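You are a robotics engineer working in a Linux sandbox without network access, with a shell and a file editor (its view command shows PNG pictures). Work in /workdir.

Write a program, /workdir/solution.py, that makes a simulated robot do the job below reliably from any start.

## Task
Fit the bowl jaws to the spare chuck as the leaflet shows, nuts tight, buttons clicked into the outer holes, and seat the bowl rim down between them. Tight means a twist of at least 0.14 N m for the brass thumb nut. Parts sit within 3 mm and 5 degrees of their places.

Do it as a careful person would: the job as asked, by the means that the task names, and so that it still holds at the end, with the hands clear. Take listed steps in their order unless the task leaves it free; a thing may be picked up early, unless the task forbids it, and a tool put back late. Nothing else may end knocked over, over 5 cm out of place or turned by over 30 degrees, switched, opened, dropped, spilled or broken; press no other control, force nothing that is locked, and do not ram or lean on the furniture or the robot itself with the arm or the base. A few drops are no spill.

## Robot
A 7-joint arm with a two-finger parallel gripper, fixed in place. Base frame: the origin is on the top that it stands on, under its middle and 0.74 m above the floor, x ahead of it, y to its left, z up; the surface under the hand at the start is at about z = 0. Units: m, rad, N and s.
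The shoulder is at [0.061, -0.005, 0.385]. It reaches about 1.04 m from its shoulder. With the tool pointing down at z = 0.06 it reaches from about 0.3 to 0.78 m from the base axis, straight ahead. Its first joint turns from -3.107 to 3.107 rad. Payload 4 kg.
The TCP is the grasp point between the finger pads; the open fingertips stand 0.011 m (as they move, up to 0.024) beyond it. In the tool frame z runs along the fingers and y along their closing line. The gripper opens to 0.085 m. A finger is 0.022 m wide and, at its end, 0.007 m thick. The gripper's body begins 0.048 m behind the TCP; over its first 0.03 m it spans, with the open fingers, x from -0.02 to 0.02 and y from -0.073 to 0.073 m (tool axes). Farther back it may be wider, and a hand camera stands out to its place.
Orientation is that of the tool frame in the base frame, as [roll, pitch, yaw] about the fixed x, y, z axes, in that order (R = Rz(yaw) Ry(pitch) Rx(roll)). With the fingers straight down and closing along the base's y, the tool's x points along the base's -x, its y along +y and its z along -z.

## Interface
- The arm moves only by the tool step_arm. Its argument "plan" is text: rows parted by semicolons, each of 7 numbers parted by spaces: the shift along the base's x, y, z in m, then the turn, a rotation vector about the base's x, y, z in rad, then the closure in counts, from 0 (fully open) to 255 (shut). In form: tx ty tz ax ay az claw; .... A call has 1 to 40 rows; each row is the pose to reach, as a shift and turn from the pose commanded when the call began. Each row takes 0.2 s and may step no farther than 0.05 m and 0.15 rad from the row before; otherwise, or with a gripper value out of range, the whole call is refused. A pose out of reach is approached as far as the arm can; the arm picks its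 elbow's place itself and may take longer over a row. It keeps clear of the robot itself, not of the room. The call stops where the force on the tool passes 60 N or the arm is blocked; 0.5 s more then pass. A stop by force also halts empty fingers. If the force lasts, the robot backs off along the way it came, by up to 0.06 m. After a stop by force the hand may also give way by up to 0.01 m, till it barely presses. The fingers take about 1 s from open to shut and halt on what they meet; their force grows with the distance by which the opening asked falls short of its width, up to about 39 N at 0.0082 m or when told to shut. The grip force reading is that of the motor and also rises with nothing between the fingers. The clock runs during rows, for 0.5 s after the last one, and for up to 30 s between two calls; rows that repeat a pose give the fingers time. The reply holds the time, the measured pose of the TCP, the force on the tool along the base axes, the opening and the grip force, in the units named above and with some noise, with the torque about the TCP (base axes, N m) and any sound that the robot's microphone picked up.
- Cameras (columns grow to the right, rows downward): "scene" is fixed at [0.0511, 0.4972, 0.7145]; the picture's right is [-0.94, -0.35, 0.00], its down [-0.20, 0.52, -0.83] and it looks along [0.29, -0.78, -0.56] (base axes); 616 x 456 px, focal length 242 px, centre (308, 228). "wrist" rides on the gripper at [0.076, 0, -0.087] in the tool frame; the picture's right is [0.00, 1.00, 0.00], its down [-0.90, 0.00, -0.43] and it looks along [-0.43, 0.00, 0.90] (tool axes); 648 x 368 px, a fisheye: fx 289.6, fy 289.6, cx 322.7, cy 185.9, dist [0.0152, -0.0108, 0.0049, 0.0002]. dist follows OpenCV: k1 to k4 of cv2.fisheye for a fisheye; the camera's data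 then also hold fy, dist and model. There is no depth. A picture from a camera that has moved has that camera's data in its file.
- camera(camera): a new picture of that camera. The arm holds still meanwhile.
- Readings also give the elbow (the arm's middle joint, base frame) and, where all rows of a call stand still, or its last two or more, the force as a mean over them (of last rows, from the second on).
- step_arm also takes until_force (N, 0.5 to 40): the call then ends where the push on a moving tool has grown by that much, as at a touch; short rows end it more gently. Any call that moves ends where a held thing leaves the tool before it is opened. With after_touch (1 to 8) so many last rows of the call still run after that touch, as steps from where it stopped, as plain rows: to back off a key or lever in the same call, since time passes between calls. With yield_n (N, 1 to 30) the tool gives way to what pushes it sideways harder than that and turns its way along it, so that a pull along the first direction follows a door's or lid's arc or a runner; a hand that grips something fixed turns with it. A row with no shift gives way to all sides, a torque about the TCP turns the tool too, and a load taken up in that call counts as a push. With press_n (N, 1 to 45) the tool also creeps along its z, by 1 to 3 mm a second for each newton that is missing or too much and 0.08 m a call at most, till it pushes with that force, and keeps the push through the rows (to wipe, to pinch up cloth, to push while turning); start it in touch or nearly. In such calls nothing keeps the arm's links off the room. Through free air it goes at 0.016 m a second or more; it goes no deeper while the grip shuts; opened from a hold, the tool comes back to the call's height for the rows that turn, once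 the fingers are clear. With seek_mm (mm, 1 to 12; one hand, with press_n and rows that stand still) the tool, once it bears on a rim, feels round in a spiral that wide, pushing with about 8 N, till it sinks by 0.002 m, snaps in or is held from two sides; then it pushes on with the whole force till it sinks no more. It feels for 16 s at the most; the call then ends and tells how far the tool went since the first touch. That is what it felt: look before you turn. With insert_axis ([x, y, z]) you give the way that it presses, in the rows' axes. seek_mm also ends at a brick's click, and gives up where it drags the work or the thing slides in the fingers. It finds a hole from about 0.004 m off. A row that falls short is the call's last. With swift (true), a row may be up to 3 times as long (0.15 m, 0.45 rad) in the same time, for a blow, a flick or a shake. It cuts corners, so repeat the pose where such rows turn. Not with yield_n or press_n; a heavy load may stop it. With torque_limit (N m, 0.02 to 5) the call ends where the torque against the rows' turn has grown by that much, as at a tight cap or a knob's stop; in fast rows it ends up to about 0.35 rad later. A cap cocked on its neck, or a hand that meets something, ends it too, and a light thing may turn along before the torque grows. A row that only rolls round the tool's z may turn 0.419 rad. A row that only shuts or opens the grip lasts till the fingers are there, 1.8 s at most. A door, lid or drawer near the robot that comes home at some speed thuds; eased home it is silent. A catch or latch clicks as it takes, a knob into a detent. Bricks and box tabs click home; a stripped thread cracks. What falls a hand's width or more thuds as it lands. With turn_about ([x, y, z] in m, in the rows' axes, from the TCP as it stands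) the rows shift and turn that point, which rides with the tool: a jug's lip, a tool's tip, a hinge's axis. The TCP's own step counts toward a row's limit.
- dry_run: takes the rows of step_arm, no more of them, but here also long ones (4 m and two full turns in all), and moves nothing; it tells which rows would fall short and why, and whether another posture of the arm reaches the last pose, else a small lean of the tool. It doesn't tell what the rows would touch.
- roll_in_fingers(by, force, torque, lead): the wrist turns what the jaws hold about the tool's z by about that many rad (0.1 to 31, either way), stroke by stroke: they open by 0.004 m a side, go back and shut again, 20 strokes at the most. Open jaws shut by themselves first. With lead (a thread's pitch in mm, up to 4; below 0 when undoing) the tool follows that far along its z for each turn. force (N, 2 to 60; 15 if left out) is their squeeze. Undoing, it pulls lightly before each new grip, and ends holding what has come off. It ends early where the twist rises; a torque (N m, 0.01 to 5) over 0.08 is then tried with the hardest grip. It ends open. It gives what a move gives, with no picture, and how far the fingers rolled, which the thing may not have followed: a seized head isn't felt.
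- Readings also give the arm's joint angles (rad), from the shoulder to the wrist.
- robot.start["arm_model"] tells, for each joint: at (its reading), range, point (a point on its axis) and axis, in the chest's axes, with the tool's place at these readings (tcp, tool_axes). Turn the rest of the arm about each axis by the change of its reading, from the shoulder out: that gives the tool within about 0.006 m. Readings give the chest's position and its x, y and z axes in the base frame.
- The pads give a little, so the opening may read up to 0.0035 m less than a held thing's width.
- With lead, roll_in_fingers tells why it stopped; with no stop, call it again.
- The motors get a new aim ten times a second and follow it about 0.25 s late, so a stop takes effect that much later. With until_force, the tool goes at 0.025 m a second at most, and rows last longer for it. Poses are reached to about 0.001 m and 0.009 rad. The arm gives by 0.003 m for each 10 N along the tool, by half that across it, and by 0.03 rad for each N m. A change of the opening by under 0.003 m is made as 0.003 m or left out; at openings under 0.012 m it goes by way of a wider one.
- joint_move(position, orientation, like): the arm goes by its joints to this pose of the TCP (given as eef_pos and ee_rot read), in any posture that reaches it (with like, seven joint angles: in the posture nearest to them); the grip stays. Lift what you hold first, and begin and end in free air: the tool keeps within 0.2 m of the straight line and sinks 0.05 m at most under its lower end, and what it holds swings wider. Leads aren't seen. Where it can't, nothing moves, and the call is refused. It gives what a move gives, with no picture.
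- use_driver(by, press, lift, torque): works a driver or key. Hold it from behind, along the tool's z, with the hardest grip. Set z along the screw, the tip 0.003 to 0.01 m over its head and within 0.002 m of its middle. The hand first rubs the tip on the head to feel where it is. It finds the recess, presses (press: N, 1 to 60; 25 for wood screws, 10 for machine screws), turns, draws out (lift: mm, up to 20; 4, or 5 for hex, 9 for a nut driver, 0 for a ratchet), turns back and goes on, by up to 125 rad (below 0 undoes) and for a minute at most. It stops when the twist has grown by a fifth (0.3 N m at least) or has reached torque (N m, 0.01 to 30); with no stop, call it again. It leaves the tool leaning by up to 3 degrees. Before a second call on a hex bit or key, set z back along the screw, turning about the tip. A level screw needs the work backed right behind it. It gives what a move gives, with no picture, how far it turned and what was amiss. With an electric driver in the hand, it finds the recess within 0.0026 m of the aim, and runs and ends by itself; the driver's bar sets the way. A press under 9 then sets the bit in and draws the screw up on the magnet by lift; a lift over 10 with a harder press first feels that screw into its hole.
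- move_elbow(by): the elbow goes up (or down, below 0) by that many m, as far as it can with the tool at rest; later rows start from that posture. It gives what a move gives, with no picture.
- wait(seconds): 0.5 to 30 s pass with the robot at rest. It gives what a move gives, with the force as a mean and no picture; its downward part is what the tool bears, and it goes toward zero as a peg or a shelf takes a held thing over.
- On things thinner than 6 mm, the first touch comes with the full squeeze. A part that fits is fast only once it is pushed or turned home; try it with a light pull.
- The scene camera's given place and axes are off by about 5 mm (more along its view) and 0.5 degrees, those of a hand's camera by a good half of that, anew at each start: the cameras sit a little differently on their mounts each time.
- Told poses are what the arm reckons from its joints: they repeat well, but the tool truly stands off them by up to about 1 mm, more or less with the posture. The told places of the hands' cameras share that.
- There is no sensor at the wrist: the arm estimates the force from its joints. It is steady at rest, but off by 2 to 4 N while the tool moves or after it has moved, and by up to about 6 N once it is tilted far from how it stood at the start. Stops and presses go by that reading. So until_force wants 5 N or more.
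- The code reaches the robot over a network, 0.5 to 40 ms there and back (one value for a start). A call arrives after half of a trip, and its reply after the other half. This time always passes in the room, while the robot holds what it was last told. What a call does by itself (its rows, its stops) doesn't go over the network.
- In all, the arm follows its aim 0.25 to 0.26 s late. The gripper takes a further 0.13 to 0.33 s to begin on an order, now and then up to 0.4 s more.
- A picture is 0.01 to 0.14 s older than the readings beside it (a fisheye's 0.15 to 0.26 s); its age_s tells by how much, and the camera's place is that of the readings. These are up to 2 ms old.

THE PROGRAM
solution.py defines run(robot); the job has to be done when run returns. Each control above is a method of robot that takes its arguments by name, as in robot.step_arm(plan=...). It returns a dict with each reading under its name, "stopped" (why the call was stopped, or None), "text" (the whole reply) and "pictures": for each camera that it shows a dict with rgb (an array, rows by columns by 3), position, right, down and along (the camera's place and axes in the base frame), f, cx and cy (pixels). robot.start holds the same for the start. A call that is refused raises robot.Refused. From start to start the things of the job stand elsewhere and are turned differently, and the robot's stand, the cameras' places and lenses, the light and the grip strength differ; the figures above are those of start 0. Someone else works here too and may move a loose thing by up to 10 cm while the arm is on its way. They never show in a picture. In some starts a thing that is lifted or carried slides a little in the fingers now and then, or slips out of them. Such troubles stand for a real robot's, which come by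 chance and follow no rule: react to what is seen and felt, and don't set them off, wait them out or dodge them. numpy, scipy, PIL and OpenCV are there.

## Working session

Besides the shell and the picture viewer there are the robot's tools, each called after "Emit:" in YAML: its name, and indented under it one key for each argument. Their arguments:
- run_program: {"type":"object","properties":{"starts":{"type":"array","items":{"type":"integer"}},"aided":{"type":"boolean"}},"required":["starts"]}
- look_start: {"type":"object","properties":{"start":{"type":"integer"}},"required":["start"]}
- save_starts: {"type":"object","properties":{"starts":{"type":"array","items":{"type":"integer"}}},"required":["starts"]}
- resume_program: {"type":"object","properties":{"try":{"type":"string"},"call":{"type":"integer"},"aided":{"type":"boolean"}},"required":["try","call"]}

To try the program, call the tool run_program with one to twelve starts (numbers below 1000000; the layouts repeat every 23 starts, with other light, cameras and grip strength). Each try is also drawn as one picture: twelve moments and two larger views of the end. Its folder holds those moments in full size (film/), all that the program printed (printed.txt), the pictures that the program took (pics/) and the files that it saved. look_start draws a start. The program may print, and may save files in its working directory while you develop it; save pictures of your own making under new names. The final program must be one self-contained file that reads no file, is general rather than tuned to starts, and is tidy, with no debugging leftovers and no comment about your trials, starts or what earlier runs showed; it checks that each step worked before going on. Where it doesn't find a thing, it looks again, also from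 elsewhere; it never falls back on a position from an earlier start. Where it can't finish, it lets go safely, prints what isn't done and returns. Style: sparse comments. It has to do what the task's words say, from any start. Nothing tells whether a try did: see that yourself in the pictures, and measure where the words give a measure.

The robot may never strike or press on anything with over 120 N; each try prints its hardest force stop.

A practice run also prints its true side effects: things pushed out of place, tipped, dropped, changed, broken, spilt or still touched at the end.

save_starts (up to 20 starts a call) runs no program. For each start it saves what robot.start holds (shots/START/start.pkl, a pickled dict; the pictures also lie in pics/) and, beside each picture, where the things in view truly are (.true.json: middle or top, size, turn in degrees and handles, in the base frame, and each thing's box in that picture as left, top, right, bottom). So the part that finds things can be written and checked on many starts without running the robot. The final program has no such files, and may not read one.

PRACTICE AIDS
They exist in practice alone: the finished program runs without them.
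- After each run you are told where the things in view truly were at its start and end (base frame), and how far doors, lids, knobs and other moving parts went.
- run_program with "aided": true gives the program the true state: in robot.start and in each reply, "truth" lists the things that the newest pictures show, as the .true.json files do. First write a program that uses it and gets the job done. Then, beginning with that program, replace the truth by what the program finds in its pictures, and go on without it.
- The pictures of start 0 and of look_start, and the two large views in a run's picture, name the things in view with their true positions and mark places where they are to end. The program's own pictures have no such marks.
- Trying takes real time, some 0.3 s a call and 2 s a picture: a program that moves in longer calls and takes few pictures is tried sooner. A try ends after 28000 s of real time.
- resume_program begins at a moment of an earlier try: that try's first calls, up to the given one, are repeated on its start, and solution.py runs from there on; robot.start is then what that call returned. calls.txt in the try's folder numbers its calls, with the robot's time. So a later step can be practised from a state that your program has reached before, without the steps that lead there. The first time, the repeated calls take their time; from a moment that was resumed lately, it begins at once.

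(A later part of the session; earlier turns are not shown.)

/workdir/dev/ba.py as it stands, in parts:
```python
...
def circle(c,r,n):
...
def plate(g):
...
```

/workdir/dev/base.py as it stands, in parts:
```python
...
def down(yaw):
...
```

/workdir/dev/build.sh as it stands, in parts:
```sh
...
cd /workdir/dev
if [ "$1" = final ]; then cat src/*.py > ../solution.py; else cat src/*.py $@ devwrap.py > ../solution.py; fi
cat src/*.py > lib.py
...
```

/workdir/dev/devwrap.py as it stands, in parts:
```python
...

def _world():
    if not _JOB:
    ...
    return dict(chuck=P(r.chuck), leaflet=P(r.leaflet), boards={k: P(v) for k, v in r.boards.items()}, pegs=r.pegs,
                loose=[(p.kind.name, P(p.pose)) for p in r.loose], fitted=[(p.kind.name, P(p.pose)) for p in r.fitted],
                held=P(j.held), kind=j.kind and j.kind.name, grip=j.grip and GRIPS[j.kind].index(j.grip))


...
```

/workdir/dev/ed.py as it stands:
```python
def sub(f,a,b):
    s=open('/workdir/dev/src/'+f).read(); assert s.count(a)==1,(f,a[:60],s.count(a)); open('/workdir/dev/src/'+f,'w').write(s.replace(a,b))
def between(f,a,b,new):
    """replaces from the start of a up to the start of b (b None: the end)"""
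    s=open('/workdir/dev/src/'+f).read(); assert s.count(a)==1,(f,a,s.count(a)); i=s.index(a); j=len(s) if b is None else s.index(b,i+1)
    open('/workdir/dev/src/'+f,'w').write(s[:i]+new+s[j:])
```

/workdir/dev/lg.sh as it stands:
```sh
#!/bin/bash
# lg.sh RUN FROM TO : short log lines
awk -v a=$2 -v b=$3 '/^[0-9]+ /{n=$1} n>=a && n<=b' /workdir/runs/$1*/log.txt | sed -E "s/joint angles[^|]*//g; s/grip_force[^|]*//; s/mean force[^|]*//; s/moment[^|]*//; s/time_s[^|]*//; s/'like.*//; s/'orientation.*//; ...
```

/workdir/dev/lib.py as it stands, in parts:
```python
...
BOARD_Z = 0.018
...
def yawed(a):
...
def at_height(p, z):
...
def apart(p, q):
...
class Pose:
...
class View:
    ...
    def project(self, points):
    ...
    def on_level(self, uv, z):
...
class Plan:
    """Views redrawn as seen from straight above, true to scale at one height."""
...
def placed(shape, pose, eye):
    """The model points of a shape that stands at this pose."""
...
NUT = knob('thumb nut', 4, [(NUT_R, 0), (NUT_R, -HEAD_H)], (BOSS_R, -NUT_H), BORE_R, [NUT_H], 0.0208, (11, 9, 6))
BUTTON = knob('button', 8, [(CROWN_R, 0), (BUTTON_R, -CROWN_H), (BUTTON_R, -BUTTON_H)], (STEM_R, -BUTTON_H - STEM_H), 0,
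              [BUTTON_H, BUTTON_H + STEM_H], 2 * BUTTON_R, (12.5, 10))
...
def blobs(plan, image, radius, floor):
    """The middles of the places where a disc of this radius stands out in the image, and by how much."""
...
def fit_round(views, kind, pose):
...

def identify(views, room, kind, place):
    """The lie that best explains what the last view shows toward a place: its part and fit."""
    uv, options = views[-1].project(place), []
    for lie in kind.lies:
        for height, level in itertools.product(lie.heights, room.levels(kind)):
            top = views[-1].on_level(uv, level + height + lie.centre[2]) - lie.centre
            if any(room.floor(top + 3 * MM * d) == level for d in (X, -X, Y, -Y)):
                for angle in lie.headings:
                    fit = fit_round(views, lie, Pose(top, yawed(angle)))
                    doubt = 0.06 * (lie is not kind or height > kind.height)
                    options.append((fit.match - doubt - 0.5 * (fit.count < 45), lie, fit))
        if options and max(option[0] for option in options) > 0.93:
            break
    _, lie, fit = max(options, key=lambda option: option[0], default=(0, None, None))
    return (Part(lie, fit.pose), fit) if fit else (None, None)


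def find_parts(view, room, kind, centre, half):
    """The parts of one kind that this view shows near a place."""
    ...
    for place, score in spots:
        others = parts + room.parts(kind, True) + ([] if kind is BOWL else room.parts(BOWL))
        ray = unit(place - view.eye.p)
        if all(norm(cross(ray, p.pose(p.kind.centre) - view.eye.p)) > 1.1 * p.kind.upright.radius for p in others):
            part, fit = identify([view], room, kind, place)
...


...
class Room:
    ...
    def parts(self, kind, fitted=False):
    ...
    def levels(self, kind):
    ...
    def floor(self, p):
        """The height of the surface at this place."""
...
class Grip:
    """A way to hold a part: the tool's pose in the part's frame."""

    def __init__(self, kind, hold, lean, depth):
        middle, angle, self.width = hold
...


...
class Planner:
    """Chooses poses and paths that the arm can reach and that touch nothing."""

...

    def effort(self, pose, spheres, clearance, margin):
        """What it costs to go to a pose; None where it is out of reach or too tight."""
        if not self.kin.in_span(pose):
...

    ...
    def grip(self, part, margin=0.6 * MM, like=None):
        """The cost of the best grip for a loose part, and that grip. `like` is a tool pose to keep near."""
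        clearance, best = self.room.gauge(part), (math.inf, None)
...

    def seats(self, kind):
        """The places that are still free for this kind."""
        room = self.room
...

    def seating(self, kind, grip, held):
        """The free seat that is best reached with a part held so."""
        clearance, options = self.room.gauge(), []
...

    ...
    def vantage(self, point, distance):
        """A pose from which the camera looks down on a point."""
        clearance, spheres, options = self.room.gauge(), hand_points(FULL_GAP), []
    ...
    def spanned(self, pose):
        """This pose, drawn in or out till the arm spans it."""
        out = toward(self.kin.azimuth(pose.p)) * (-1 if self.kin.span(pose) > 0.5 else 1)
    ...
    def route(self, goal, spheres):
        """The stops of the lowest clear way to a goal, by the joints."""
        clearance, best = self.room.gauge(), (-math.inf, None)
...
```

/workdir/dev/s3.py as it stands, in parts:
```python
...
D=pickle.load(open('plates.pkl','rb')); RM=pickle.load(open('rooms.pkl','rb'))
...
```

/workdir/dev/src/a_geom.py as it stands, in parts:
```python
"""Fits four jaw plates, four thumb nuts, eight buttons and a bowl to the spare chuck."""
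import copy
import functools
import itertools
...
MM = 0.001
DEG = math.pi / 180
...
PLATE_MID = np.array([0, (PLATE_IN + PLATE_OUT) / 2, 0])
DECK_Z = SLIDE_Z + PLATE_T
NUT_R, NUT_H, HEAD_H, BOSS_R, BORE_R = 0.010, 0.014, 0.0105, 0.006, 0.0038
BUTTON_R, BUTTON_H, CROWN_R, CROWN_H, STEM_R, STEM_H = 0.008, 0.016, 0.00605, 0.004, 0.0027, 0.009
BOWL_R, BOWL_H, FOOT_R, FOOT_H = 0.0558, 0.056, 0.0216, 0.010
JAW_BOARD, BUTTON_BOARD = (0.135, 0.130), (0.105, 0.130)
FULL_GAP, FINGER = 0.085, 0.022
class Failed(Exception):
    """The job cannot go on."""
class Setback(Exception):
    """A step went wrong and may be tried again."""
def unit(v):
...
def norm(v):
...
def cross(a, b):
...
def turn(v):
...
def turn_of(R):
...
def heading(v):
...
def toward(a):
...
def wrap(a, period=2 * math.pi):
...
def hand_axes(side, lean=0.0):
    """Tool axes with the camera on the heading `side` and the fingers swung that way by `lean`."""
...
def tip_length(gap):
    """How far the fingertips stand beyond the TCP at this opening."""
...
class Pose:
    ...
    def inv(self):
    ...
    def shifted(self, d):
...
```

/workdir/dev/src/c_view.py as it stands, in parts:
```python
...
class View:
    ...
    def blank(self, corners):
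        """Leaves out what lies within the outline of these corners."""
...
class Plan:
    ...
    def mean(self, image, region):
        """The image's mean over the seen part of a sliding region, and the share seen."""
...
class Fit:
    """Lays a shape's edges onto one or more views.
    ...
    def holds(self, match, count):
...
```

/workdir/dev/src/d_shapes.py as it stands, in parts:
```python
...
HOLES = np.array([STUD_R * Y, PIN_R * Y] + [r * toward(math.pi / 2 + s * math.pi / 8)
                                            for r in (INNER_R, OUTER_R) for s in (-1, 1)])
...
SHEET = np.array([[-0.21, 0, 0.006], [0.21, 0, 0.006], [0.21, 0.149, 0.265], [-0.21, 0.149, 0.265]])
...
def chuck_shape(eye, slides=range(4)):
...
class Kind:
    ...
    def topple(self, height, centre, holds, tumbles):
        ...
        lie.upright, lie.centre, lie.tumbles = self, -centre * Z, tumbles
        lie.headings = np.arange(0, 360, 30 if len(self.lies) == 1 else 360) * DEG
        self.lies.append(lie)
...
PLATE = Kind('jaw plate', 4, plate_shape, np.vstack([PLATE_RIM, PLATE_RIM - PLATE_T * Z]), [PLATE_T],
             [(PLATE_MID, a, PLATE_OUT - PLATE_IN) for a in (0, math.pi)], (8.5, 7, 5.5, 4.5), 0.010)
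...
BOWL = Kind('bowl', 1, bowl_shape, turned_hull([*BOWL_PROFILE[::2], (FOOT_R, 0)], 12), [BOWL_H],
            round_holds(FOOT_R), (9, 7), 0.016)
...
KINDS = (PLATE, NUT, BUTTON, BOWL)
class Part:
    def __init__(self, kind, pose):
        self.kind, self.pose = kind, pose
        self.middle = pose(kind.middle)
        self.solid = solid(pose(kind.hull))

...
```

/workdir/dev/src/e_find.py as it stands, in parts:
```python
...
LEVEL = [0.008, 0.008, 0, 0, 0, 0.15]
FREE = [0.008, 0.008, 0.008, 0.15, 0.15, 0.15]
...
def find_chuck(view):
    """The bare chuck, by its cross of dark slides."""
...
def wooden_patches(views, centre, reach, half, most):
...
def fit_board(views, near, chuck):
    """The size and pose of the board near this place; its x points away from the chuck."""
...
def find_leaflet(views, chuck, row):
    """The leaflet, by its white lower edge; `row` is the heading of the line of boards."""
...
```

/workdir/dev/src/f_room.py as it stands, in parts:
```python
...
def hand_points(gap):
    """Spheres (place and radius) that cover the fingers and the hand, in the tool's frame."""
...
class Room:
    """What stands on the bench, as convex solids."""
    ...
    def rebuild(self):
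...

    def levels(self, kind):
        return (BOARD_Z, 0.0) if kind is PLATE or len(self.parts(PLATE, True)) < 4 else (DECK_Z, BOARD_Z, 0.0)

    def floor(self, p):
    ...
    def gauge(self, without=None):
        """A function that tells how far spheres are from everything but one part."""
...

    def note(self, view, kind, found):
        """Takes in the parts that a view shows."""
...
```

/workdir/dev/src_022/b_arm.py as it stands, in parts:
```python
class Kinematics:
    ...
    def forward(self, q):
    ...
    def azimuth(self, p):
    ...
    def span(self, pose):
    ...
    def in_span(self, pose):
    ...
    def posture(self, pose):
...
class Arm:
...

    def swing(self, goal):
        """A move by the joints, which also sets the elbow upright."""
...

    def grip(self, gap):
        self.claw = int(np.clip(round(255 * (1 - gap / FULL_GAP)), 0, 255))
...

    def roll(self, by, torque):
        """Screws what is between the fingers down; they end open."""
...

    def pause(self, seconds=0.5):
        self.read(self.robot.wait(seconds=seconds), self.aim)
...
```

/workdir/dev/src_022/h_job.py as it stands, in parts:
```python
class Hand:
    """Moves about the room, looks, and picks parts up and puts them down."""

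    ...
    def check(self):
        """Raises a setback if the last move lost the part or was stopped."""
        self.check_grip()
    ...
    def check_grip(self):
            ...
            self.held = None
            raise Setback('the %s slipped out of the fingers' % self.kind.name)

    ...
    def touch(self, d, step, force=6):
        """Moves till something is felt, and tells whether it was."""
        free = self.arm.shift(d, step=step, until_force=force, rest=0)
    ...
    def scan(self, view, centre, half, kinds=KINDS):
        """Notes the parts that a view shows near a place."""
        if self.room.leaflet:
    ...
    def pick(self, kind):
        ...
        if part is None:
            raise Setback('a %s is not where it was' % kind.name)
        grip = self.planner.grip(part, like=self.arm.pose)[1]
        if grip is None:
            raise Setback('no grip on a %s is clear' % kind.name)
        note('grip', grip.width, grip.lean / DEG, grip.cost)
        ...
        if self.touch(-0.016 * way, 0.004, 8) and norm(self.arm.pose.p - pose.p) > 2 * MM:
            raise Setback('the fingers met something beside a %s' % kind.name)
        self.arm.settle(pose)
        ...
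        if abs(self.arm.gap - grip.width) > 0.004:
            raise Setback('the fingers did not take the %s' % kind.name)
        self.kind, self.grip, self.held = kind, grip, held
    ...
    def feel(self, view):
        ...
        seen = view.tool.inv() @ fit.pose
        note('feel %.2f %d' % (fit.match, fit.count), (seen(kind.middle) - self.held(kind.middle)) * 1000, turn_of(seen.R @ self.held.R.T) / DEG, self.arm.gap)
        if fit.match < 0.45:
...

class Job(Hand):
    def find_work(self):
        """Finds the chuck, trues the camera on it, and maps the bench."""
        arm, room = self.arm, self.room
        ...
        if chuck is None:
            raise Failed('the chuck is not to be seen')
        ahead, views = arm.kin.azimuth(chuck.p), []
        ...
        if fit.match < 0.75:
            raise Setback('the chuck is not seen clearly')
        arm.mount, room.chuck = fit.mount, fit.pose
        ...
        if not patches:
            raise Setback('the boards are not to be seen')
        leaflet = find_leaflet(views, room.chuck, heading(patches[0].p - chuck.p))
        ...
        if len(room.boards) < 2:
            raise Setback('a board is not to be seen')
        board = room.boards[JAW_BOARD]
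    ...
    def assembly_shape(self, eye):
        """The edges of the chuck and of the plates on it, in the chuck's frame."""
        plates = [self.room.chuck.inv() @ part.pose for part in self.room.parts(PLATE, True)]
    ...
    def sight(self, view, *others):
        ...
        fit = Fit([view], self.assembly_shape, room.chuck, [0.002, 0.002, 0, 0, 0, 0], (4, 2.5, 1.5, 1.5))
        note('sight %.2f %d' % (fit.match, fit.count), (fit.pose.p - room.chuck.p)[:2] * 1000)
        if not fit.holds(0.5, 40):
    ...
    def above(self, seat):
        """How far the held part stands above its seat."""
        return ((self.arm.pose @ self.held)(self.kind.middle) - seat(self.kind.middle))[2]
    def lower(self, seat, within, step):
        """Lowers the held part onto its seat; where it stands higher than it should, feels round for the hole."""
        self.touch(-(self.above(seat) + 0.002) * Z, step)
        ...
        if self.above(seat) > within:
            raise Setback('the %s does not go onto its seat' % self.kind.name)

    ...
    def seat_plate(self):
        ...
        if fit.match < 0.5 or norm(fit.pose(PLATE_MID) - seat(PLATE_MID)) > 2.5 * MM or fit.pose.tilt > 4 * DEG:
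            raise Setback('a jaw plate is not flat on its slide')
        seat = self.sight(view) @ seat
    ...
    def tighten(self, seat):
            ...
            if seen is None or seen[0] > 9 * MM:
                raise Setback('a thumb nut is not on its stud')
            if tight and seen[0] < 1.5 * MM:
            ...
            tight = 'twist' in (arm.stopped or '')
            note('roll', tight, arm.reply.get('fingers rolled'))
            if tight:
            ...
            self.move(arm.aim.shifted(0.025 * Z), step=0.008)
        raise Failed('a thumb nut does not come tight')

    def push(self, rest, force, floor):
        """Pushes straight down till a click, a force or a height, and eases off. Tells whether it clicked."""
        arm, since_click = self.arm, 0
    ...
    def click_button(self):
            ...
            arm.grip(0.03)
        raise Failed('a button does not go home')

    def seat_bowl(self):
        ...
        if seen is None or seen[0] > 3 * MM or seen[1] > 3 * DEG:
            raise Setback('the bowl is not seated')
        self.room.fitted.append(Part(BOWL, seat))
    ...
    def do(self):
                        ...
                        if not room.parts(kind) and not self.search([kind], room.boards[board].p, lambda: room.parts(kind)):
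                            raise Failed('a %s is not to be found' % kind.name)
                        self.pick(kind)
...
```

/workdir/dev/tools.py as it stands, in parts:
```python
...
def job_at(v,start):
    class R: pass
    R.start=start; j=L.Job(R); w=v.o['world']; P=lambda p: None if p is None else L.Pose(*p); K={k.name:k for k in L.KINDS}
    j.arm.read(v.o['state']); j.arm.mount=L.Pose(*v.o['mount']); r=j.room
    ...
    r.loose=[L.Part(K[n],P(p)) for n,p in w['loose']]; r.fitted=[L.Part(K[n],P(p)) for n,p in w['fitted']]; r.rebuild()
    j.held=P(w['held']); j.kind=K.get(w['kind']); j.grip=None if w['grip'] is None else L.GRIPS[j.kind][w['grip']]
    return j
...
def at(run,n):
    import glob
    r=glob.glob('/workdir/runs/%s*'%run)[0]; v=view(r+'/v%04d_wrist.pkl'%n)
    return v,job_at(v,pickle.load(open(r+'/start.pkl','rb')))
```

View /tmp/p.png

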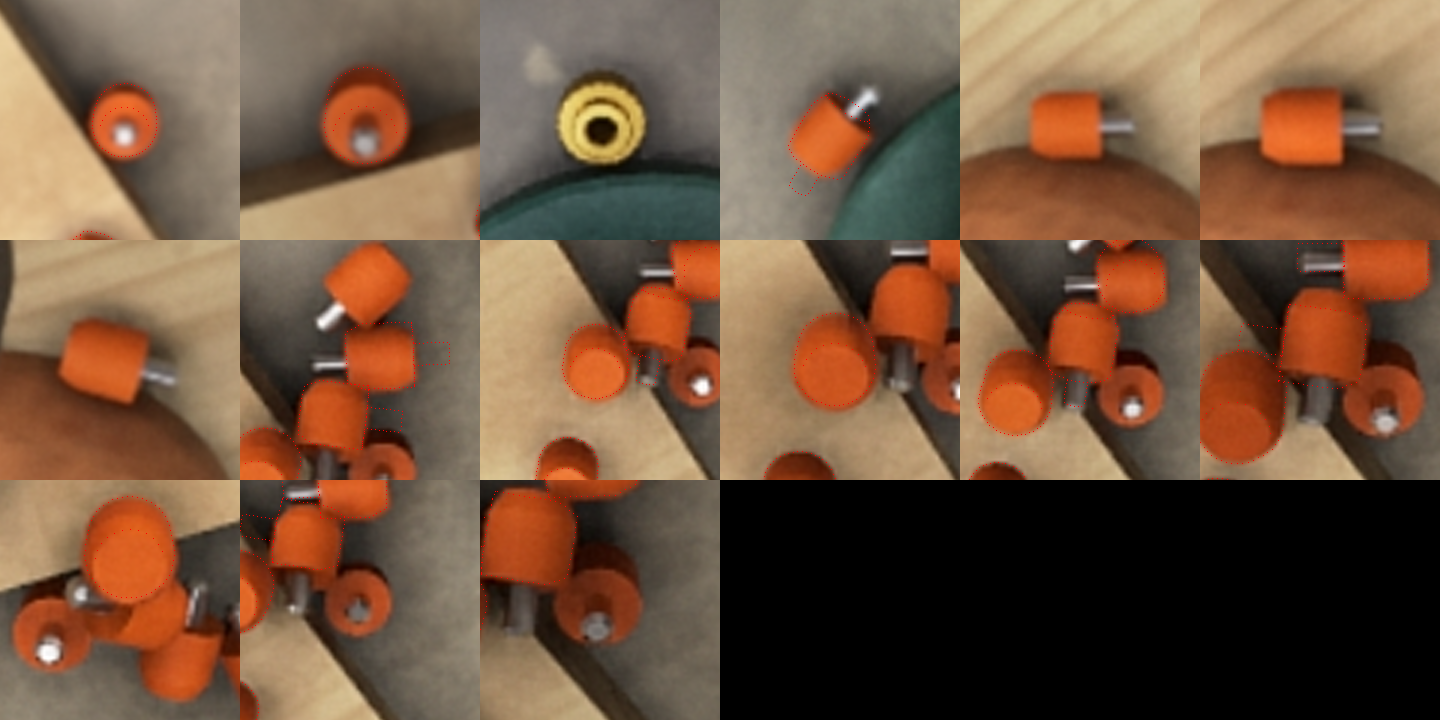

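```bash
cd /workdir/dev; ls ../runs/022_start49/v03[5-9]*  ../runs/022_start49/v04* | xargs -n1 basename | tr '\n' ' '; cat > t5.py <<'E'
from tools import *
from lib import *
ims=[]
def crop(v,items,c,S=8,h=26):
    u,w=v.project(c).round().astype(int)
    im=cv2.resize(v.rgb[w-h:w+h,u-h:u+h],None,fx=S,fy=S,interpolation=cv2.INTER_CUBIC)
    for shape,pose in items:
        for p in v.project(placed(shape,pose,v.eye.p)[:,:3]): cv2.circle(im,tuple(np.round((p-[u-h,w-h]+.5)*S-.5).astype(int).tolist()),1,(0,0,255),-1)
    return im
if __name__=='__main__':
  for run,n,name in (('022_start49',362,'nut'),('022_start49',378,'nut'),('023_start27',240,'nut'),('023_start24',235,'rubber'),('023_start24',208,'rubber'),('023_start27',232,'rubber'),('023_start29',201,'rubber'),('023_start29',195,'rubber')):
    v=view(glob.glob('../runs/%s/v%04d*'%(run,n))[0]); t=min((t for t in v.o['truth'] if name in t['name'] and t['tilt']>45),key=lambda t:apart(t['centre'],v.tool.p))
    kind=NUT if name=='nut' else BUTTON; lie=kind.lies[1 if t['tilt']<135 else 2]; c=np.array(t['centre']); lvl=BOARD_Z if c[2]>0.02 else 0
    mid=(lie.hull.max(0)+lie.hull.min(0))/2
    fit=max((fit_round([v],lie,Pose(at_height(c-yawed(a)@mid,lvl+lie.height),yawed(a))) for a in lie.headings),key=lambda f:f.match)
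    print(run,n,fit.match,fit.count,(fit.pose(mid)-c)*1000)
    ims.append(crop(v,[(lie.shape,fit.pose)],c))
  save(tile(ims,4))
E
python3 t5.py
```

```text
v0351_wrist.pkl v0355_wrist.pkl v0359_wrist.pkl v0362_wrist.pkl v0368_wrist.pkl v0371_wrist.pkl v0374_wrist.pkl v0378_wrist.pkl v0384_wrist.pkl v0388_wrist.pkl v0394_wrist.pkl v0398_wrist.pkl v0404_wrist.pkl v0408_wrist.pkl v0411_wrist.pkl 022_start49 362 0.7131147540983607 122 [-0.4948 -0.3127 -0.    ]
022_start49 378 0.819672131147541 122 [-0.3282 -0.392  -0.    ]
023_start27 240 0.8512396694214877 121 [ 0.2623 -0.3221 -0.    ]
023_start24 235 0.7941176470588235 102 [-0.2066 -0.6619 -0.5   ]
023_start24 208 0.7254901960784313 102 [-0.6258  0.2896 -0.5   ]
023_start27 232 0.6451612903225806 93 [-0.573  -0.4852  0.    ]
023_start29 201 0.6914893617021277 94 [-1.0959  0.2554  0.    ]
023_start29 195 0.5825242718446602 103 [0.4753 0.4116 0.    ]
```

View /tmp/p.png

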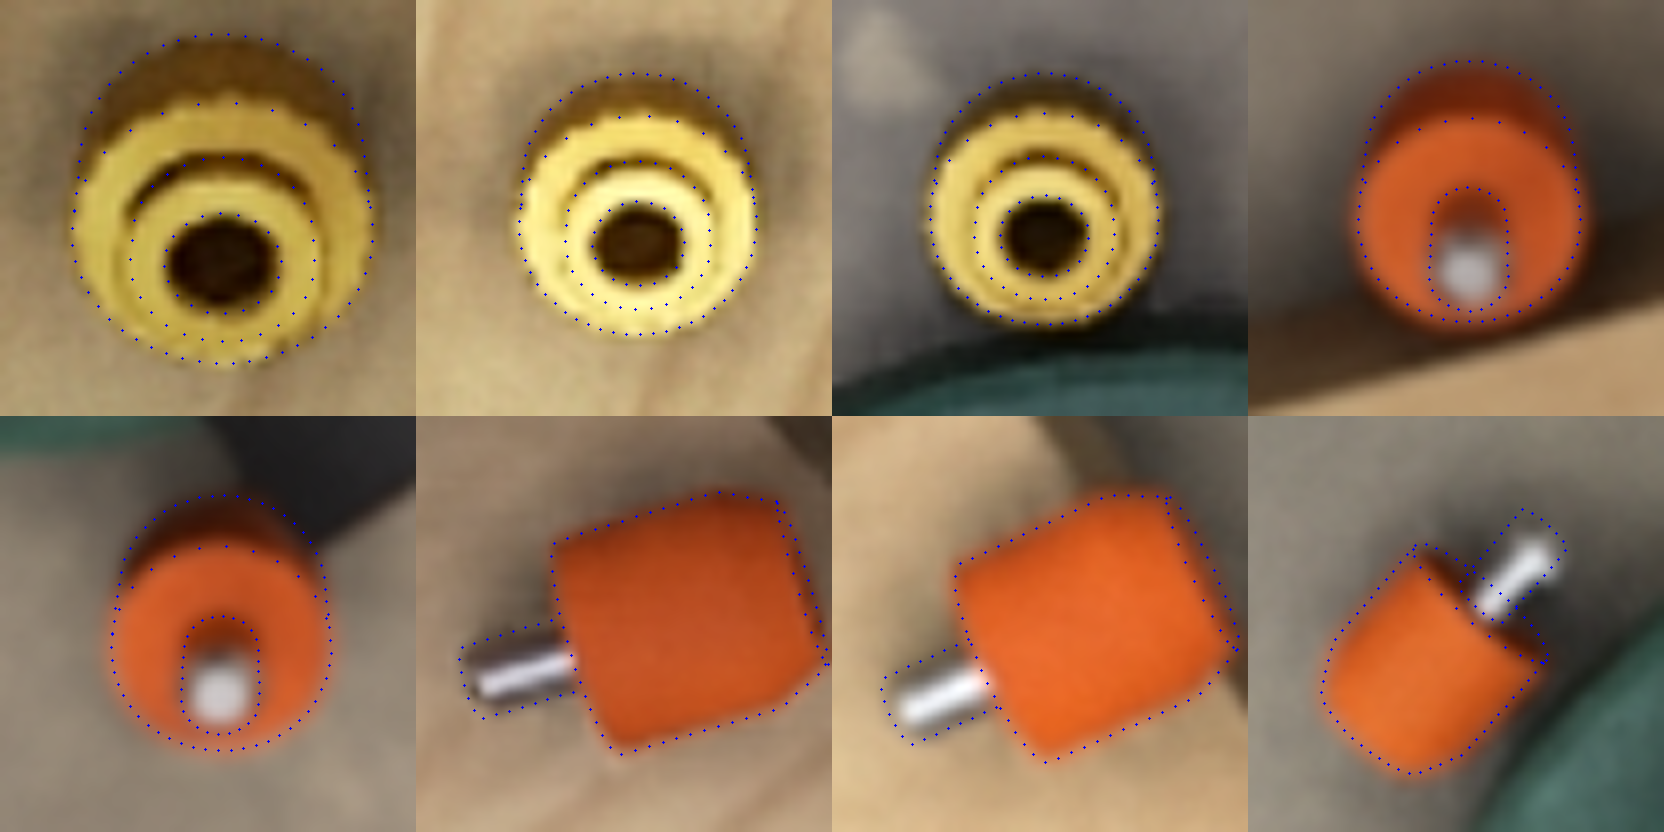

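```bash
cd /workdir/dev; python3 - <<'E'
from ed import *
sub('a_geom.py',"0.014, 0.0105, 0.006, 0.0038","0.014, 0.0105, 0.0065, 0.0038")
sub('a_geom.py',"0.004, 0.0027, 0.009","0.004, 0.0025, 0.009")
between('e_find.py','def identify(','def find_parts(','''def identify(views, room, kind, place):
    """The lie that best explains what the last view shows toward a place: its part and fit."""
    view, best = views[-1], (-1, None, None)
    away = unit(at_height(place - view.eye.p, 0))
    for lie in kind.lies:
        for height, level in itertools.product(lie.heights, room.levels(kind)):
            top = view.on_level(view.project(place), level + height + lie.centre[2]) - lie.centre
            if best[0] > 0.93 or all(room.floor(top + 3 * MM * d) != level for d in (X, -X, Y, -Y)):
                continue
            for angle, shift in itertools.product(lie.headings, [0] if len(lie.headings) > 1 else [0, -2 * MM, 2 * MM]):
                fit = fit_round(views, lie, Pose(top + shift * away, yawed(angle)))
                score = fit.match - 0.05 * (lie is not kind or height > kind.height) - 0.5 * (fit.count < 45)
                if score > best[0]:
                    best = (score, Part(lie, fit.pose), fit)
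    return best[1:]


''')
sub('e_find.py',"> 1.1 * p.kind.upright.radius for","> p.kind.upright.radius for")
sub('d_shapes.py',"30 if len(self.lies) == 1","20 if len(self.lies) == 1")
E
./build.sh; python3 t4.py | grep BAD; cat > t6.py <<'E'
from tools import *
from lib import *
v=view('../runs/023_start27/v0240_wrist.pkl'); c=np.array([0.601, -0.066, 0.007])
plan=Plan([v],c,0.14,1.2*MM,0.027)
for nm,im in (('col',plan.yellow-plan.red),('yel',plan.yellow),('sh',plan.shade)): print(nm,[(p.round(3),round(float(s),2)) for p,s in blobs(plan,im,0.0105,0.05)[:6]])
v=view('../runs/023_start29/v0215_wrist.pkl'); c=np.array([0.282, -0.175, 0.026])
plan=Plan([v],c,0.14,1.2*MM,0.027)
print([(p.round(3),round(float(s),2)) for p,s in blobs(plan,plan.red,0.008,0.05)[:12]])
E
python3 t6.py
```

```text
24 208 ton 180 h57 BAD (0, array([-0.2, -1.7, -0.5]), 0.65) 4 1.2s
27 240 nut 180 h102 BAD (0, array([-2.3,  0. ,  0. ]), 0.56) 2 3.1s
29 215 ton 90 h57 BAD (0, array([65.8, 70.5, -4.5]), 1.0) 5 1.0s
29 218 ton 90 h57 BAD (0, array([65.6, 70.1, -4.5]), 1.0) 6 1.4s
33 230 ton 0 h102 BAD (0, array([-2. ,  0.7, -9.5]), 0.76) 4 1.8s
33 233 ton 0 h57 BAD (0, array([-1.9,  0.6, -9.5]), 0.64) 3 2.4s
33 239 ton 123 h102 BAD (1, array([ -3.4,  -0.8, -12. ]), 0.66) 5 1.8s
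33 242 ton 123 h57 BAD (1, array([ -2.7,   4. , -12. ]), 0.52) 4 1.9s
33 247 ton 123 h57 BAD (0, array([-5.7, 13.4, 10.5]), 0.71) 2 2.5s
33 252 ton 180 h103 BAD (1, array([12.7, 19.9, -5. ]), 0.57) 5 1.8s
33 255 ton 180 h58 BAD (1, array([ 7.9, 19.8, -5. ]), 0.57) 4 2.2s
col [(array([ 0.604, -0.067,  0.027]), 0.76), (array([ 0.647, -0.121,  0.027]), 0.7), (array([ 0.525, -0.015,  0.027]), 0.55), (array([ 0.575, -0.096,  0.027]), 0.38), (array([ 0.576, -0.063,  0.027]), 0.33), (array([ 0.568, -0.034,  0.027]), 0.28)]
yel [(array([ 0.609, -0.067,  0.027]), 1.27), (array([ 0.647, -0.121,  0.027]), 0.76), (array([ 0.7  , -0.192,  0.027]), 0.32), (array([ 0.607, -0.195,  0.027]), 0.26), (array([ 0.624, -0.142,  0.027]), 0.21), (array([ 0.495, -0.003,  0.027]), 0.2)]
sh [(array([ 0.496, -0.009,  0.027]), 1.81), (array([ 0.486, -0.097,  0.027]), 1.65), (array([ 0.503, -0.097,  0.027]), 1.33), (array([ 0.508, -0.043,  0.027]), 1.18), (array([ 0.492, -0.042,  0.027]), 1.0), (array([ 0.498, -0.028,  0.027]), 0.94)]
[(array([ 0.398, -0.058,  0.027]), 1.65), (array([ 0.348, -0.108,  0.027]), 1.65), (array([ 0.397, -0.108,  0.027]), 1.58), (array([ 0.373, -0.28 ,  0.027]), 1.44), (array([ 0.386, -0.233,  0.027]), 1.4), (array([ 0.282, -0.17 ,  0.027]), 1.12), (array([ 0.294, -0.313,  0.027]), 0.31), (array([ 0.35 , -0.287,  0.027]), 0.3), (array([ 0.253, -0.171,  0.027]), 0.28), (array([ 0.363, -0.302,  0.027]), 0.28), (array([ 0.271, -0.276,  0.027]), 0.27), (array([ 0.3  , -0.269,  0.027]), 0.26)]
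```

```bash
cd /workdir/dev; python3 - <<'E'
from ed import *
sub('a_geom.py',"0.004, 0.0025, 0.009","0.004, 0.0027, 0.009")
sub('e_find.py',"""        others = parts + room.parts(kind, True) + ([] if kind is BOWL else room.parts(BOWL))
        ray = unit(place - view.eye.p)
        if all(norm(cross(ray, p.pose(p.kind.centre) - view.eye.p)) > p.kind.upright.radius for p in others):""",
"""        ray = unit(place - view.eye.p)
        if all(norm(cross(ray, p.centre - view.eye.p)) > 1.1 * kind.radius for p in parts + room.parts(kind, True)):""")
sub('d_shapes.py',"        self.middle = pose(kind.middle)\n","        self.middle, self.centre = pose(kind.middle), pose(kind.centre)\n")
E
./build.sh; cat > t7.py <<'E'
from tools import *
from lib import *
import time
def world(v,run):
    v.o['world']['grip']=None
    return job_at(v,pickle.load(open(run+'/start.pkl','rb')))
def lie_of(t): return 0 if t['tilt']<45 else 1 if t['tilt']<135 else 2
ctr=lambda p:p.pose((p.kind.hull.max(0)+p.kind.hull.min(0))/2)
for s,pairs in ((24,[(211,214),(214,217),(227,230),(227,235),(238,241),(208,208)]),(27,[(206,209),(215,218),(229,232),(232,235),(240,240)]),(29,[(198,201),(212,215),(215,218),(223,226),(195,195)]),(33,[(230,233),(233,236),(252,255),(239,242),(227,227)]),(49,[(359,362),(374,378)])):
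    run='../runs/02%d_start%d'%(2 if s==49 else 3,s)
    for a,b in pairs:
        vs=[view(run+'/v%04d_wrist.pkl'%n) for n in (a,b)]; v=vs[1]; j=world(v,run); j.room.loose=[]
        t=min((t for t in v.o['truth'] if 'nut' in t['name'] or 'rubber' in t['name']),key=lambda t:apart(t['centre'],v.tool.p))
        kind=NUT if 'nut' in t['name'] else BUTTON; c=np.array(t['centre'])
        p=min(find_parts(v,j.room,kind,c,0.06),key=lambda p:norm(ctr(p)-c),default=None)
        if p is None: print(s,a,b,'none'); continue
        t0=time.time(); p,fit=identify(vs,j.room,kind,p.centre); t0=time.time()-t0
        others=[]
        for lie in kind.lies:
            keep=kind.lies; kind.lies=[lie]; others.append(round(identify(vs,j.room,kind,p.centre)[1].match,2)); kind.lies=keep
        ok=norm(ctr(p)-c)<0.0025 and kind.lies.index(p.kind)==lie_of(t)
        print(s,a,b,kind.name[-3:],t['tilt'],'ok' if ok else 'BAD',kind.lies.index(p.kind),((ctr(p)-c)*1000).round(1),others,'%.1fs'%t0)
E
python3 t7.py
```

```text
24 211 214 ton 90 ok 1 [-0.   0.3 -0. ] [0.33, 0.68, 0.27] 0.6s
24 214 217 ton 90 ok 1 [ 0.   0.3 -0. ] [0.36, 0.76, 0.27] 0.6s
24 227 230 ton 180 ok 2 [-0.1 -0.8 -0.5] [0.62, 0.41, 0.76] 0.6s
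24 227 235 ton 180 ok 2 [-0.1 -0.7 -0.5] [0.4, 0.39, 0.72] 0.6s
24 238 241 ton 90 ok 1 [ 0.1 -0.6 -0. ] [0.44, 0.88, 0.32] 0.6s
24 208 208 ton 180 ok 2 [-0.6  0.3 -0.5] [0.65, 0.49, 0.73] 0.6s
27 206 209 ton 0 ok 0 [ 0.2 -0.4 -0.5] [0.88, 0.48, 0.5] 0.6s
27 215 218 ton 0 ok 0 [-0.   0.1 -0.5] [0.93, 0.5, 0.4] 0.6s
27 229 232 ton 90 ok 1 [-0.4 -0.3 -0. ] [0.39, 0.66, 0.37] 0.6s
27 232 235 ton 90 ok 1 [-0.4 -0.5 -0. ] [0.39, 0.74, 0.36] 0.6s
27 240 240 nut 180 ok 2 [ 0.4 -0.2  0. ] [0.57, 0.62, 0.88] 0.5s
29 198 201 ton 91 ok 1 [-1.   0.4 -0. ] [0.32, 0.7, 0.28] 0.6s
29 212 215 ton 90 ok 1 [-0.4 -0.2 -0. ] [0.39, 0.89, 0.38] 0.6s
29 215 218 ton 90 ok 1 [-0.5 -0.3 -0. ] [0.48, 0.82, 0.4] 0.6s
29 223 226 nut 0 ok 0 [0.1 0.2 0. ] [0.79, 0.44, 0.5] 0.5s
29 195 195 ton 90 ok 1 [0.5 0.4 0. ] [0.43, 0.57, 0.37] 0.5s
33 230 233 ton 0 BAD 0 [-1.9  0.7 -9.5] [0.7, 0.49, 0.51] 0.5s
33 233 236 ton 0 ok 0 [ 0.2  0.8 -0.5] [0.74, 0.45, 0.4] 0.6s
33 252 255 ton 180 BAD 1 [ 7.9 19.8 -5. ] [0.42, 0.52, 0.39] 0.5s
33 239 242 ton 123 BAD 1 [ -0.8  -4.8 -12. ] [0.45, 0.57, 0.42] 0.5s
33 227 227 ton 90 ok 1 [1.1 0.6 0. ] [0.51, 0.53, 0.45] 0.5s
49 359 362 nut 180 ok 2 [-0.4 -0.5 -0. ] [0.56, 0.47, 0.79] 0.5s
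49 374 378 nut 180 ok 2 [-0.2 -0.3 -0. ] [0.48, 0.53, 0.82] 0.5s
```

```bash
cd /workdir/dev; cat > t8.py <<'E'
from tools import *
for run in sorted(glob.glob('../runs/02[0-3]_*')):
    seen={}; first=None; out=[]; drops=run.split('/')[-1].startswith('023')
    for f in sorted(glob.glob(run+'/v*wrist.pkl')):
        o=pickle.load(open(f,'rb')); n=int(f[-14:-10]); tool=np.array(o['state']['eef_pos'])
        if drops and n>40: break
        for t in o['truth'] or []:
            c=np.array(t['centre']); L_=seen.setdefault(t['name'],[])
            if any(np.abs(c-d).max()<0.004 for d in L_): continue
            if (c[2]>0.045 and t['name'] not in ('spare chuck','turned bowl')) or (o['state']['finger_gap']<0.06 and np.linalg.norm(c-tool)<0.045): continue
            L_.append(c); cap={'jaw plate':4,'brass thumb nut':4,'rubber button':8}.get(t['name'],1)
            if len(L_)>cap: out.append('%s@%d %s t%d'%(t['name'][-5:],n,c,t['tilt']))
    if out: print(run[8:],out)
E
python3 t8.py; for s in 51 55; do ./lg.sh 022_start$s 195 210 200 | tail -4;  ./lg.sh 022_start$s 168 174 200 | tail -4; done
```

```text
022_start49 ['plate@81 [ 0.549 -0.216  0.023] t0', 'b nut@245 [ 0.588 -0.142  0.025] t180']
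022_start51 ['plate@156 [ 0.19  -0.114  0.023] t0', 'plate@173 [ 0.202 -0.133  0.023] t0', 'plate@190 [ 0.23  -0.115  0.023] t0']
022_start54 [' bowl@876 [ 0.458 -0.183  0.118] t0']
022_start55 ['plate@138 [ 0.778 -0.472  0.014] t17', 'plate@155 [ 0.775 -0.499  0.005] t0']
022_start56 ['plate@95 [ 0.6   -0.216  0.023] t0', ' bowl@848 [ 0.502 -0.012  0.118] t0']
022_start58 ['plate@148 [ 0.69  -0.287  0.023] t0']
## feel 0.99 203 [ 0.3412 -0.4251 -0.1518] [ 0.1308 -0.6378 0.1204] 0.0588
204 step_arm {'rows': (5, ' 0 0 0.0120 0 0 0 255')} -> p: [0.2296, -0.116, 0.0532] ee_rot: [-3.142, -0.349, 1.352] F: [0.8, -0.1, -3.3] g: 0.0588 
205 step_arm {'rows': (5, ' 0 0 0.0250 0 0 0 255')} -> p: [0.2289, -0.115, 0.0785] ee_rot: [-3.142, -0.349, 1.351] F: [0.7, -0.7, -3.1] g: 0.0588 
## Not done: a move was refused: it found no way there; nothing moved.
170 step_arm {'rows': (3, ' 0 0 0 0 0 0 0')} -> p: [0.1998, -0.1176, 0.0791] ee_rot: [-3.142, -0.433, -2.63] F: [-0.3, 1.0, -2.3] g: 0.0852 
171 joint_move {'position': [0.3208, -0.0915, 0.2342], -> p: [0.3209, -0.0915, 0.2347] ee_rot: [3.141, -0.319, -1.252] F: [-1.7, 2.0, -1.2] g: 0.0852 
173 camera wrist
174 step_arm {'rows': (3, ' 0 0 0 0 0 0 14')} -> p: [0.3208, -0.0915, 0.2343] ee_rot: [3.141, -0.319, -1.252] F: [-1.7, 2.1, -1.2] g: 0.0804 
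171 step_arm {'rows': (5, ' -0.0001 0.0000 0.0120 0 0 0 255')} -> p: [0.7715, -0.4911, 0.0343] ee_rot: [-3.123, -0.88, -1.352] F: [2.0, -3.2, -0.8] g: 0.0588 
172 step_arm {'rows': (5, ' 0 0 0.0250 0 0 0 255')} -> p: [0.7719, -0.4903, 0.0596] ee_rot: [-3.123, -0.88, -1.352] F: [2.2, -1.6, -1.2] g: 0.0588 
173 joint_move {'position': [0.7719, -0.4903, 0.16], -> p: [0.772, -0.4909, 0.1605] ee_rot: [-3.123, -0.88, -1.352] F: [2.7, -1.2, -1.9] g: 0.0588 
## Not done: a move was refused: it found no way there; nothing moved.
```

```bash
cd /workdir/dev; cat > src/g_plan.py <<'E'


class Grip:
    """A way to hold a part: the tool's pose in the part's frame.

    A square grip serves to fit the part. With any other it is put down again, turned by `tumble` to the lie `after`."""

    def __init__(self, kind, hold, lean, depth, aside=0.0, over=None):
        middle, angle, self.width = hold
        self.opening = self.width + kind.play
        corner = -FINGER / 2 * np.clip(lean / (35 * DEG), -1, 1)
        R = hand_axes(angle, lean)
        anchor = middle - (depth - (FINGER / 2 - abs(corner)) * abs(math.sin(lean))) * Z
        self.tool = Pose(anchor - R @ [corner + aside, 0, tip_length(self.width)], R)
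        self.square = kind.upright is kind and (kind is not PLATE or abs(lean) < 23 * DEG)
        self.useful = self.square or over is not None
        self.after, self.tumble = kind, Pose((0, 0, 0))
        if over is not None:
            self.after = kind.upright.lies[kind.upright.lies.index(kind) - 1]
            self.tumble = Pose(self.after.centre, turn(math.pi / 2 * Y) @ yawed(-over)) @ Pose(-kind.centre)
        self.cost = (2 * abs(lean) + 2.5 * max(-lean, 0) + 150 * (kind.depths[0] - depth) + 300 * abs(aside)
                     + (0 if self.useful else 1 if kind is PLATE else 4))


def grips_of(kind):
    leans = np.arange(-30, 41 if kind.upright is kind is not PLATE else 66, 5) * DEG
    grips = [Grip(kind, *choice) for choice in itertools.product(kind.holds, leans, kind.depths)]
    if kind is not PLATE:
        grips += [Grip(kind, hold, 0, kind.depths[0], aside * MM) for hold in kind.holds for aside in (-7, -4, 4, 7)]
    for (way, extent), lean in itertools.product(kind.tumbles, np.array([-35, -30, 50, 55, 60, 65]) * DEG):
        hold = ((extent - FINGER * math.cos(lean)) * toward(way), way + (lean < 0) * math.pi, kind.holds[0][2])
        grips += [Grip(kind, hold, lean, depth, over=way) for depth in kind.depths]
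    return sorted(grips, key=lambda grip: grip.cost)


GRIPS = {lie: grips_of(lie) for kind in KINDS for lie in kind.lies}
# Where a plate can be pushed round: the place on its rim, the way of the push and the sense of the turn.
PUSHES = [(np.array([s * x, y, 0]), unit([s * dx, dy, 0]), s * sense) for s in (-1, 1)
          for x, y, dx, dy, sense in ((0.044, 0.046, -1, 1, 1), (0.044, 0.063, -0.57, -0.82, -1))]


def cheapest(options):
    """What goes with the least cost among (cost, choice) pairs, or None."""
    return min(options, key=lambda option: option[0], default=(0, None))[1]


def way_out(part):
    return part.pose.R[:, 2] if part.pose.tilt < 45 * DEG else Z


class Planner:
    """Chooses poses and paths that the arm can reach and that touch nothing."""

    def __init__(self, arm, room):
        self.arm, self.room, self.kin = arm, room, arm.kin

    def effort(self, pose, spheres, clearance, margin):
        """What it costs to go to a pose; None where it is out of reach or too tight."""
        if not self.kin.in_span(pose):
            return None
        room = clearance(pose, spheres)
        q = self.kin.posture(pose) if room > margin else None
        if q is None or clearance(*self.room.forearm(q)) < 0:
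            return None
        return (0.05 * np.abs(q - self.arm.q).max() + 100 * max(2.5 * MM - room, 0)
                + max(abs(q[6]) - 2.4, 0) + abs(q[2]))

    def approachable(self, pose, way, spheres, clearance, margin):
        steps = [pose.shifted(way * d) for d in (0.008, 0.018, 0.035)]
        return (all(self.kin.in_span(p) and clearance(p, spheres) > margin for p in steps)
                and self.kin.posture(steps[-1]) is not None)

    def grip(self, part, margin=0.6 * MM, like=None):
        """The cost of the best grip for a loose part, and that grip. `like` is a tool pose to keep near."""
        clearance, best = self.room.gauge(part), (math.inf, None)
        for grip in GRIPS[part.kind]:
            if grip.cost > best[0]:
                break
            pose = part.pose @ grip.tool
            cost = grip.cost + (2 * norm(turn_of(pose.R @ like.R.T)) if like and grip.square else 0)
            if cost > best[0] or not self.kin.in_span(pose):
                continue
            wide = hand_points(grip.opening)
            effort = self.effort(pose, np.vstack([wide, hand_points(grip.width)]), clearance, margin)
            if effort is None or cost + effort > best[0]:
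                continue
            if part.kind is PLATE and grip.square and self.seating(PLATE, grip, grip.tool.inv(), part) is None:
                effort += 1.0
            if cost + effort < best[0] and self.approachable(pose, way_out(part), wide, clearance, margin):
                best = (cost + effort, grip)
        return best

    def push(self, plate):
        """The start and the stroke of a push with shut fingers that turns a plate's length along the arm's reach."""
        out = toward(self.kin.azimuth(plate.middle))
        skew = heading(out) - heading(plate.pose.R[:, 0])
        homeward = out * np.sign(0.5 - apart(plate.middle, self.kin.shoulder))
        beside, clear_of_all, spheres = self.room.gauge(plate), self.room.gauge(), hand_points(0.0)
        normal, options = plate.pose.R[:, 2], []
        for (point, way, sense), side, lean in itertools.product(PUSHES, range(0, 360, 15), range(-20, 61, 10)):
            R, way = hand_axes(side * DEG, lean * DEG), plate.pose.R @ way
            overhang = -R[:, 2] @ way + 0.25 * abs(R[:, 1] @ way)
            tips = spheres[spheres[:, 3] == 0, :3] @ R.T
            lowest = np.min(tips @ normal)
            tips = tips[tips @ normal < lowest + 7 * MM]
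            front = tips[tips @ way > np.max(tips @ way) - 2 * MM].mean(0)
            start = Pose(plate.pose(point) - front + normal * (front @ normal - lowest - 7 * MM) - 8 * MM * way, R)
            angle = (sense * skew) % math.pi
            stroke = way * (8 * MM + np.clip(angle / DEG, 12, 30) * MM)
            cost = self.effort(start, spheres, clear_of_all, MM) if overhang < 0.6 else None
            if (cost is not None and self.approachable(start, way_out(plate), spheres, clear_of_all, MM)
                    and all(self.effort(start.shifted(s * stroke), spheres, beside, MM) is not None for s in (0.5, 1))):
                cost += angle + 1.5 * max(overhang, 0) + 0.5 * abs(lean * DEG) - 0.3 * way @ homeward
                options.append((cost, (start, stroke)))
        return cheapest(options)

    def seats(self, kind):
        """The places that are still free for this kind."""
        room = self.room
        if kind is PLATE:
            seats = [room.seat(k) for k in range(4)]
        elif kind is NUT:
            seats = [Pose(room.seat(k)(HOLES[0] + NUT_H * Z)) for k in range(4)]
        elif kind is BUTTON:
            seats = [Pose(plate.pose(hole + BUTTON_H * Z)) for plate in room.parts(PLATE, True) for hole in HOLES[4:]]
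        else:
            seats = [Pose(room.chuck((DECK_Z + BOWL_H) * Z))]
        taken = room.parts(kind, True)
        return [seat for seat in seats if all(apart(seat(kind.middle), part.middle) > 0.01 for part in taken)]

    def seating(self, kind, grip, held, without=None):
        """The free seat that is best reached with a part held so."""
        clearance, spheres, options = self.room.gauge(without), hand_points(grip.opening), []
        for seat, angle in itertools.product(self.seats(kind), [0] if kind is PLATE else range(0, 360, 15)):
            place = seat @ Pose((0, 0, 0), yawed(angle * DEG))
            pose = place @ held.inv()
            cost = self.effort(pose, spheres, clearance, 0.3 * MM)
            if cost is not None and self.kin.posture(pose.shifted(0.05 * Z)) is not None:
                options.append((cost + 0.3 * abs(wrap(heading(pose.R[:, 0]) - self.kin.azimuth(pose.p))), place))
        return cheapest(options)

    def parking(self, grip, held):
        """A free place on a board from which the held part can be taken further: the part there and the tool's pose."""
        kind, options = grip.after, []
        for half, board in self.room.boards.items():
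            xs, ys = (np.arange(kind.radius + 0.005 - h, h - kind.radius - 0.005, 0.02) for h in half)
            for x, y, angle in itertools.product(xs, ys, range(0, 360, 20)):
                spot = board([x, y, BOARD_Z + kind.heights[-1]])
                place = Pose(spot, yawed(angle * DEG)) @ Pose(-kind.middle)
                pose = place @ grip.tumble @ held.inv()
                cost = (norm(pose.p - self.arm.pose.p) + 0.05 * norm(turn_of(pose.R @ self.arm.pose.R.T))
                        + 2 * max(abs(apart(spot, self.kin.shoulder) - 0.48) - 0.15, 0))
                options.append((cost, place, pose))
        clearance, spheres = self.room.gauge(), hand_points(grip.opening)
        body = np.array([(a + b) / 2 for a, b in itertools.combinations_with_replacement(kind.hull, 2)])
        body = np.c_[body[:, :2], np.tile([0.0125 - kind.heights[-1], 0.012], (len(body), 1))]
        for _, place, pose in sorted(options, key=lambda option: option[0]):
            if (clearance(place, body) > 0 and self.effort(pose.shifted(6 * MM * Z), spheres, clearance, 0) is not None
                    and self.approachable(pose, Z, spheres, clearance, 0)):
                again = self.grip(Part(kind, place))[1]
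                if again and again.useful:
                    return Part(kind, place), pose
        return None

    def vantage(self, point, distance):
        """A pose from which the camera looks down on a point."""
        clearance, spheres, options = self.room.gauge(), hand_points(FULL_GAP), []
        spot = self.arm.mount(unit([0, -0.12, 1]) * distance)
        for side, lean in itertools.product(np.arange(-4, 4) * math.pi / 4, np.arange(0, 1.3, 0.16)):
            R = hand_axes(self.kin.azimuth(point) + side, lean)
            cost = self.effort(Pose(point - R @ spot, R), spheres, clearance, 0.02)
            if cost is not None:
                options.append((cost + abs(lean - 0.32) + 0.03 * abs(side), Pose(point - R @ spot, R)))
        return cheapest(options)

    def spanned(self, pose):
        """This pose, drawn in or out till the arm spans it."""
        out = toward(self.kin.azimuth(pose.p)) * (-1 if self.kin.span(pose) > 0.5 else 1)
        poses = (pose.shifted(d * out) for d in np.arange(0, 0.25, 0.005))
        return next((p for p in poses if self.kin.in_span(p)), pose)

    def raised(self, pose, z):
        return pose if pose.p[2] >= z else self.spanned(Pose(at_height(pose.p, z), pose.R))

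    def waypoint(self, goal):
        """A high and easy pose on the way to a goal."""
        side = self.kin.azimuth((self.arm.pose.p + goal.p) / 2)
        return Pose(at_height(self.kin.shoulder, 0.28) + 0.45 * toward(side), hand_axes(side))

    def route(self, goal, spheres):
        """The stops of the lowest clear way to a goal, by the joints."""
        clearance, best = self.room.gauge(), (-math.inf, None)
        start = self.arm.pose
        need = min(0.015, clearance(start, spheres) - MM, clearance(goal, spheres) - MM)
        for z in (0, 0.1, 0.13, 0.16, 0.19, 0.23, 0.28, 0.34):
            stops = [self.raised(p, z) for p in (start, goal) if p.p[2] < z] + [goal]
            postures = [self.arm.q] + [self.kin.posture(p) for p in stops]
            if any(q is None for q in postures):
                continue
            least = math.inf
            for a, b in zip(postures, postures[1:]):
                for q in np.linspace(a, b, 2 + int(np.abs(b - a).max() / 0.025))[1:]:
                    pose, forearm = self.room.forearm(q)
                    least = min(least, clearance(pose, np.vstack([spheres, forearm])))
                    if least < min(need, best[0]):
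                        break
            if least >= need:
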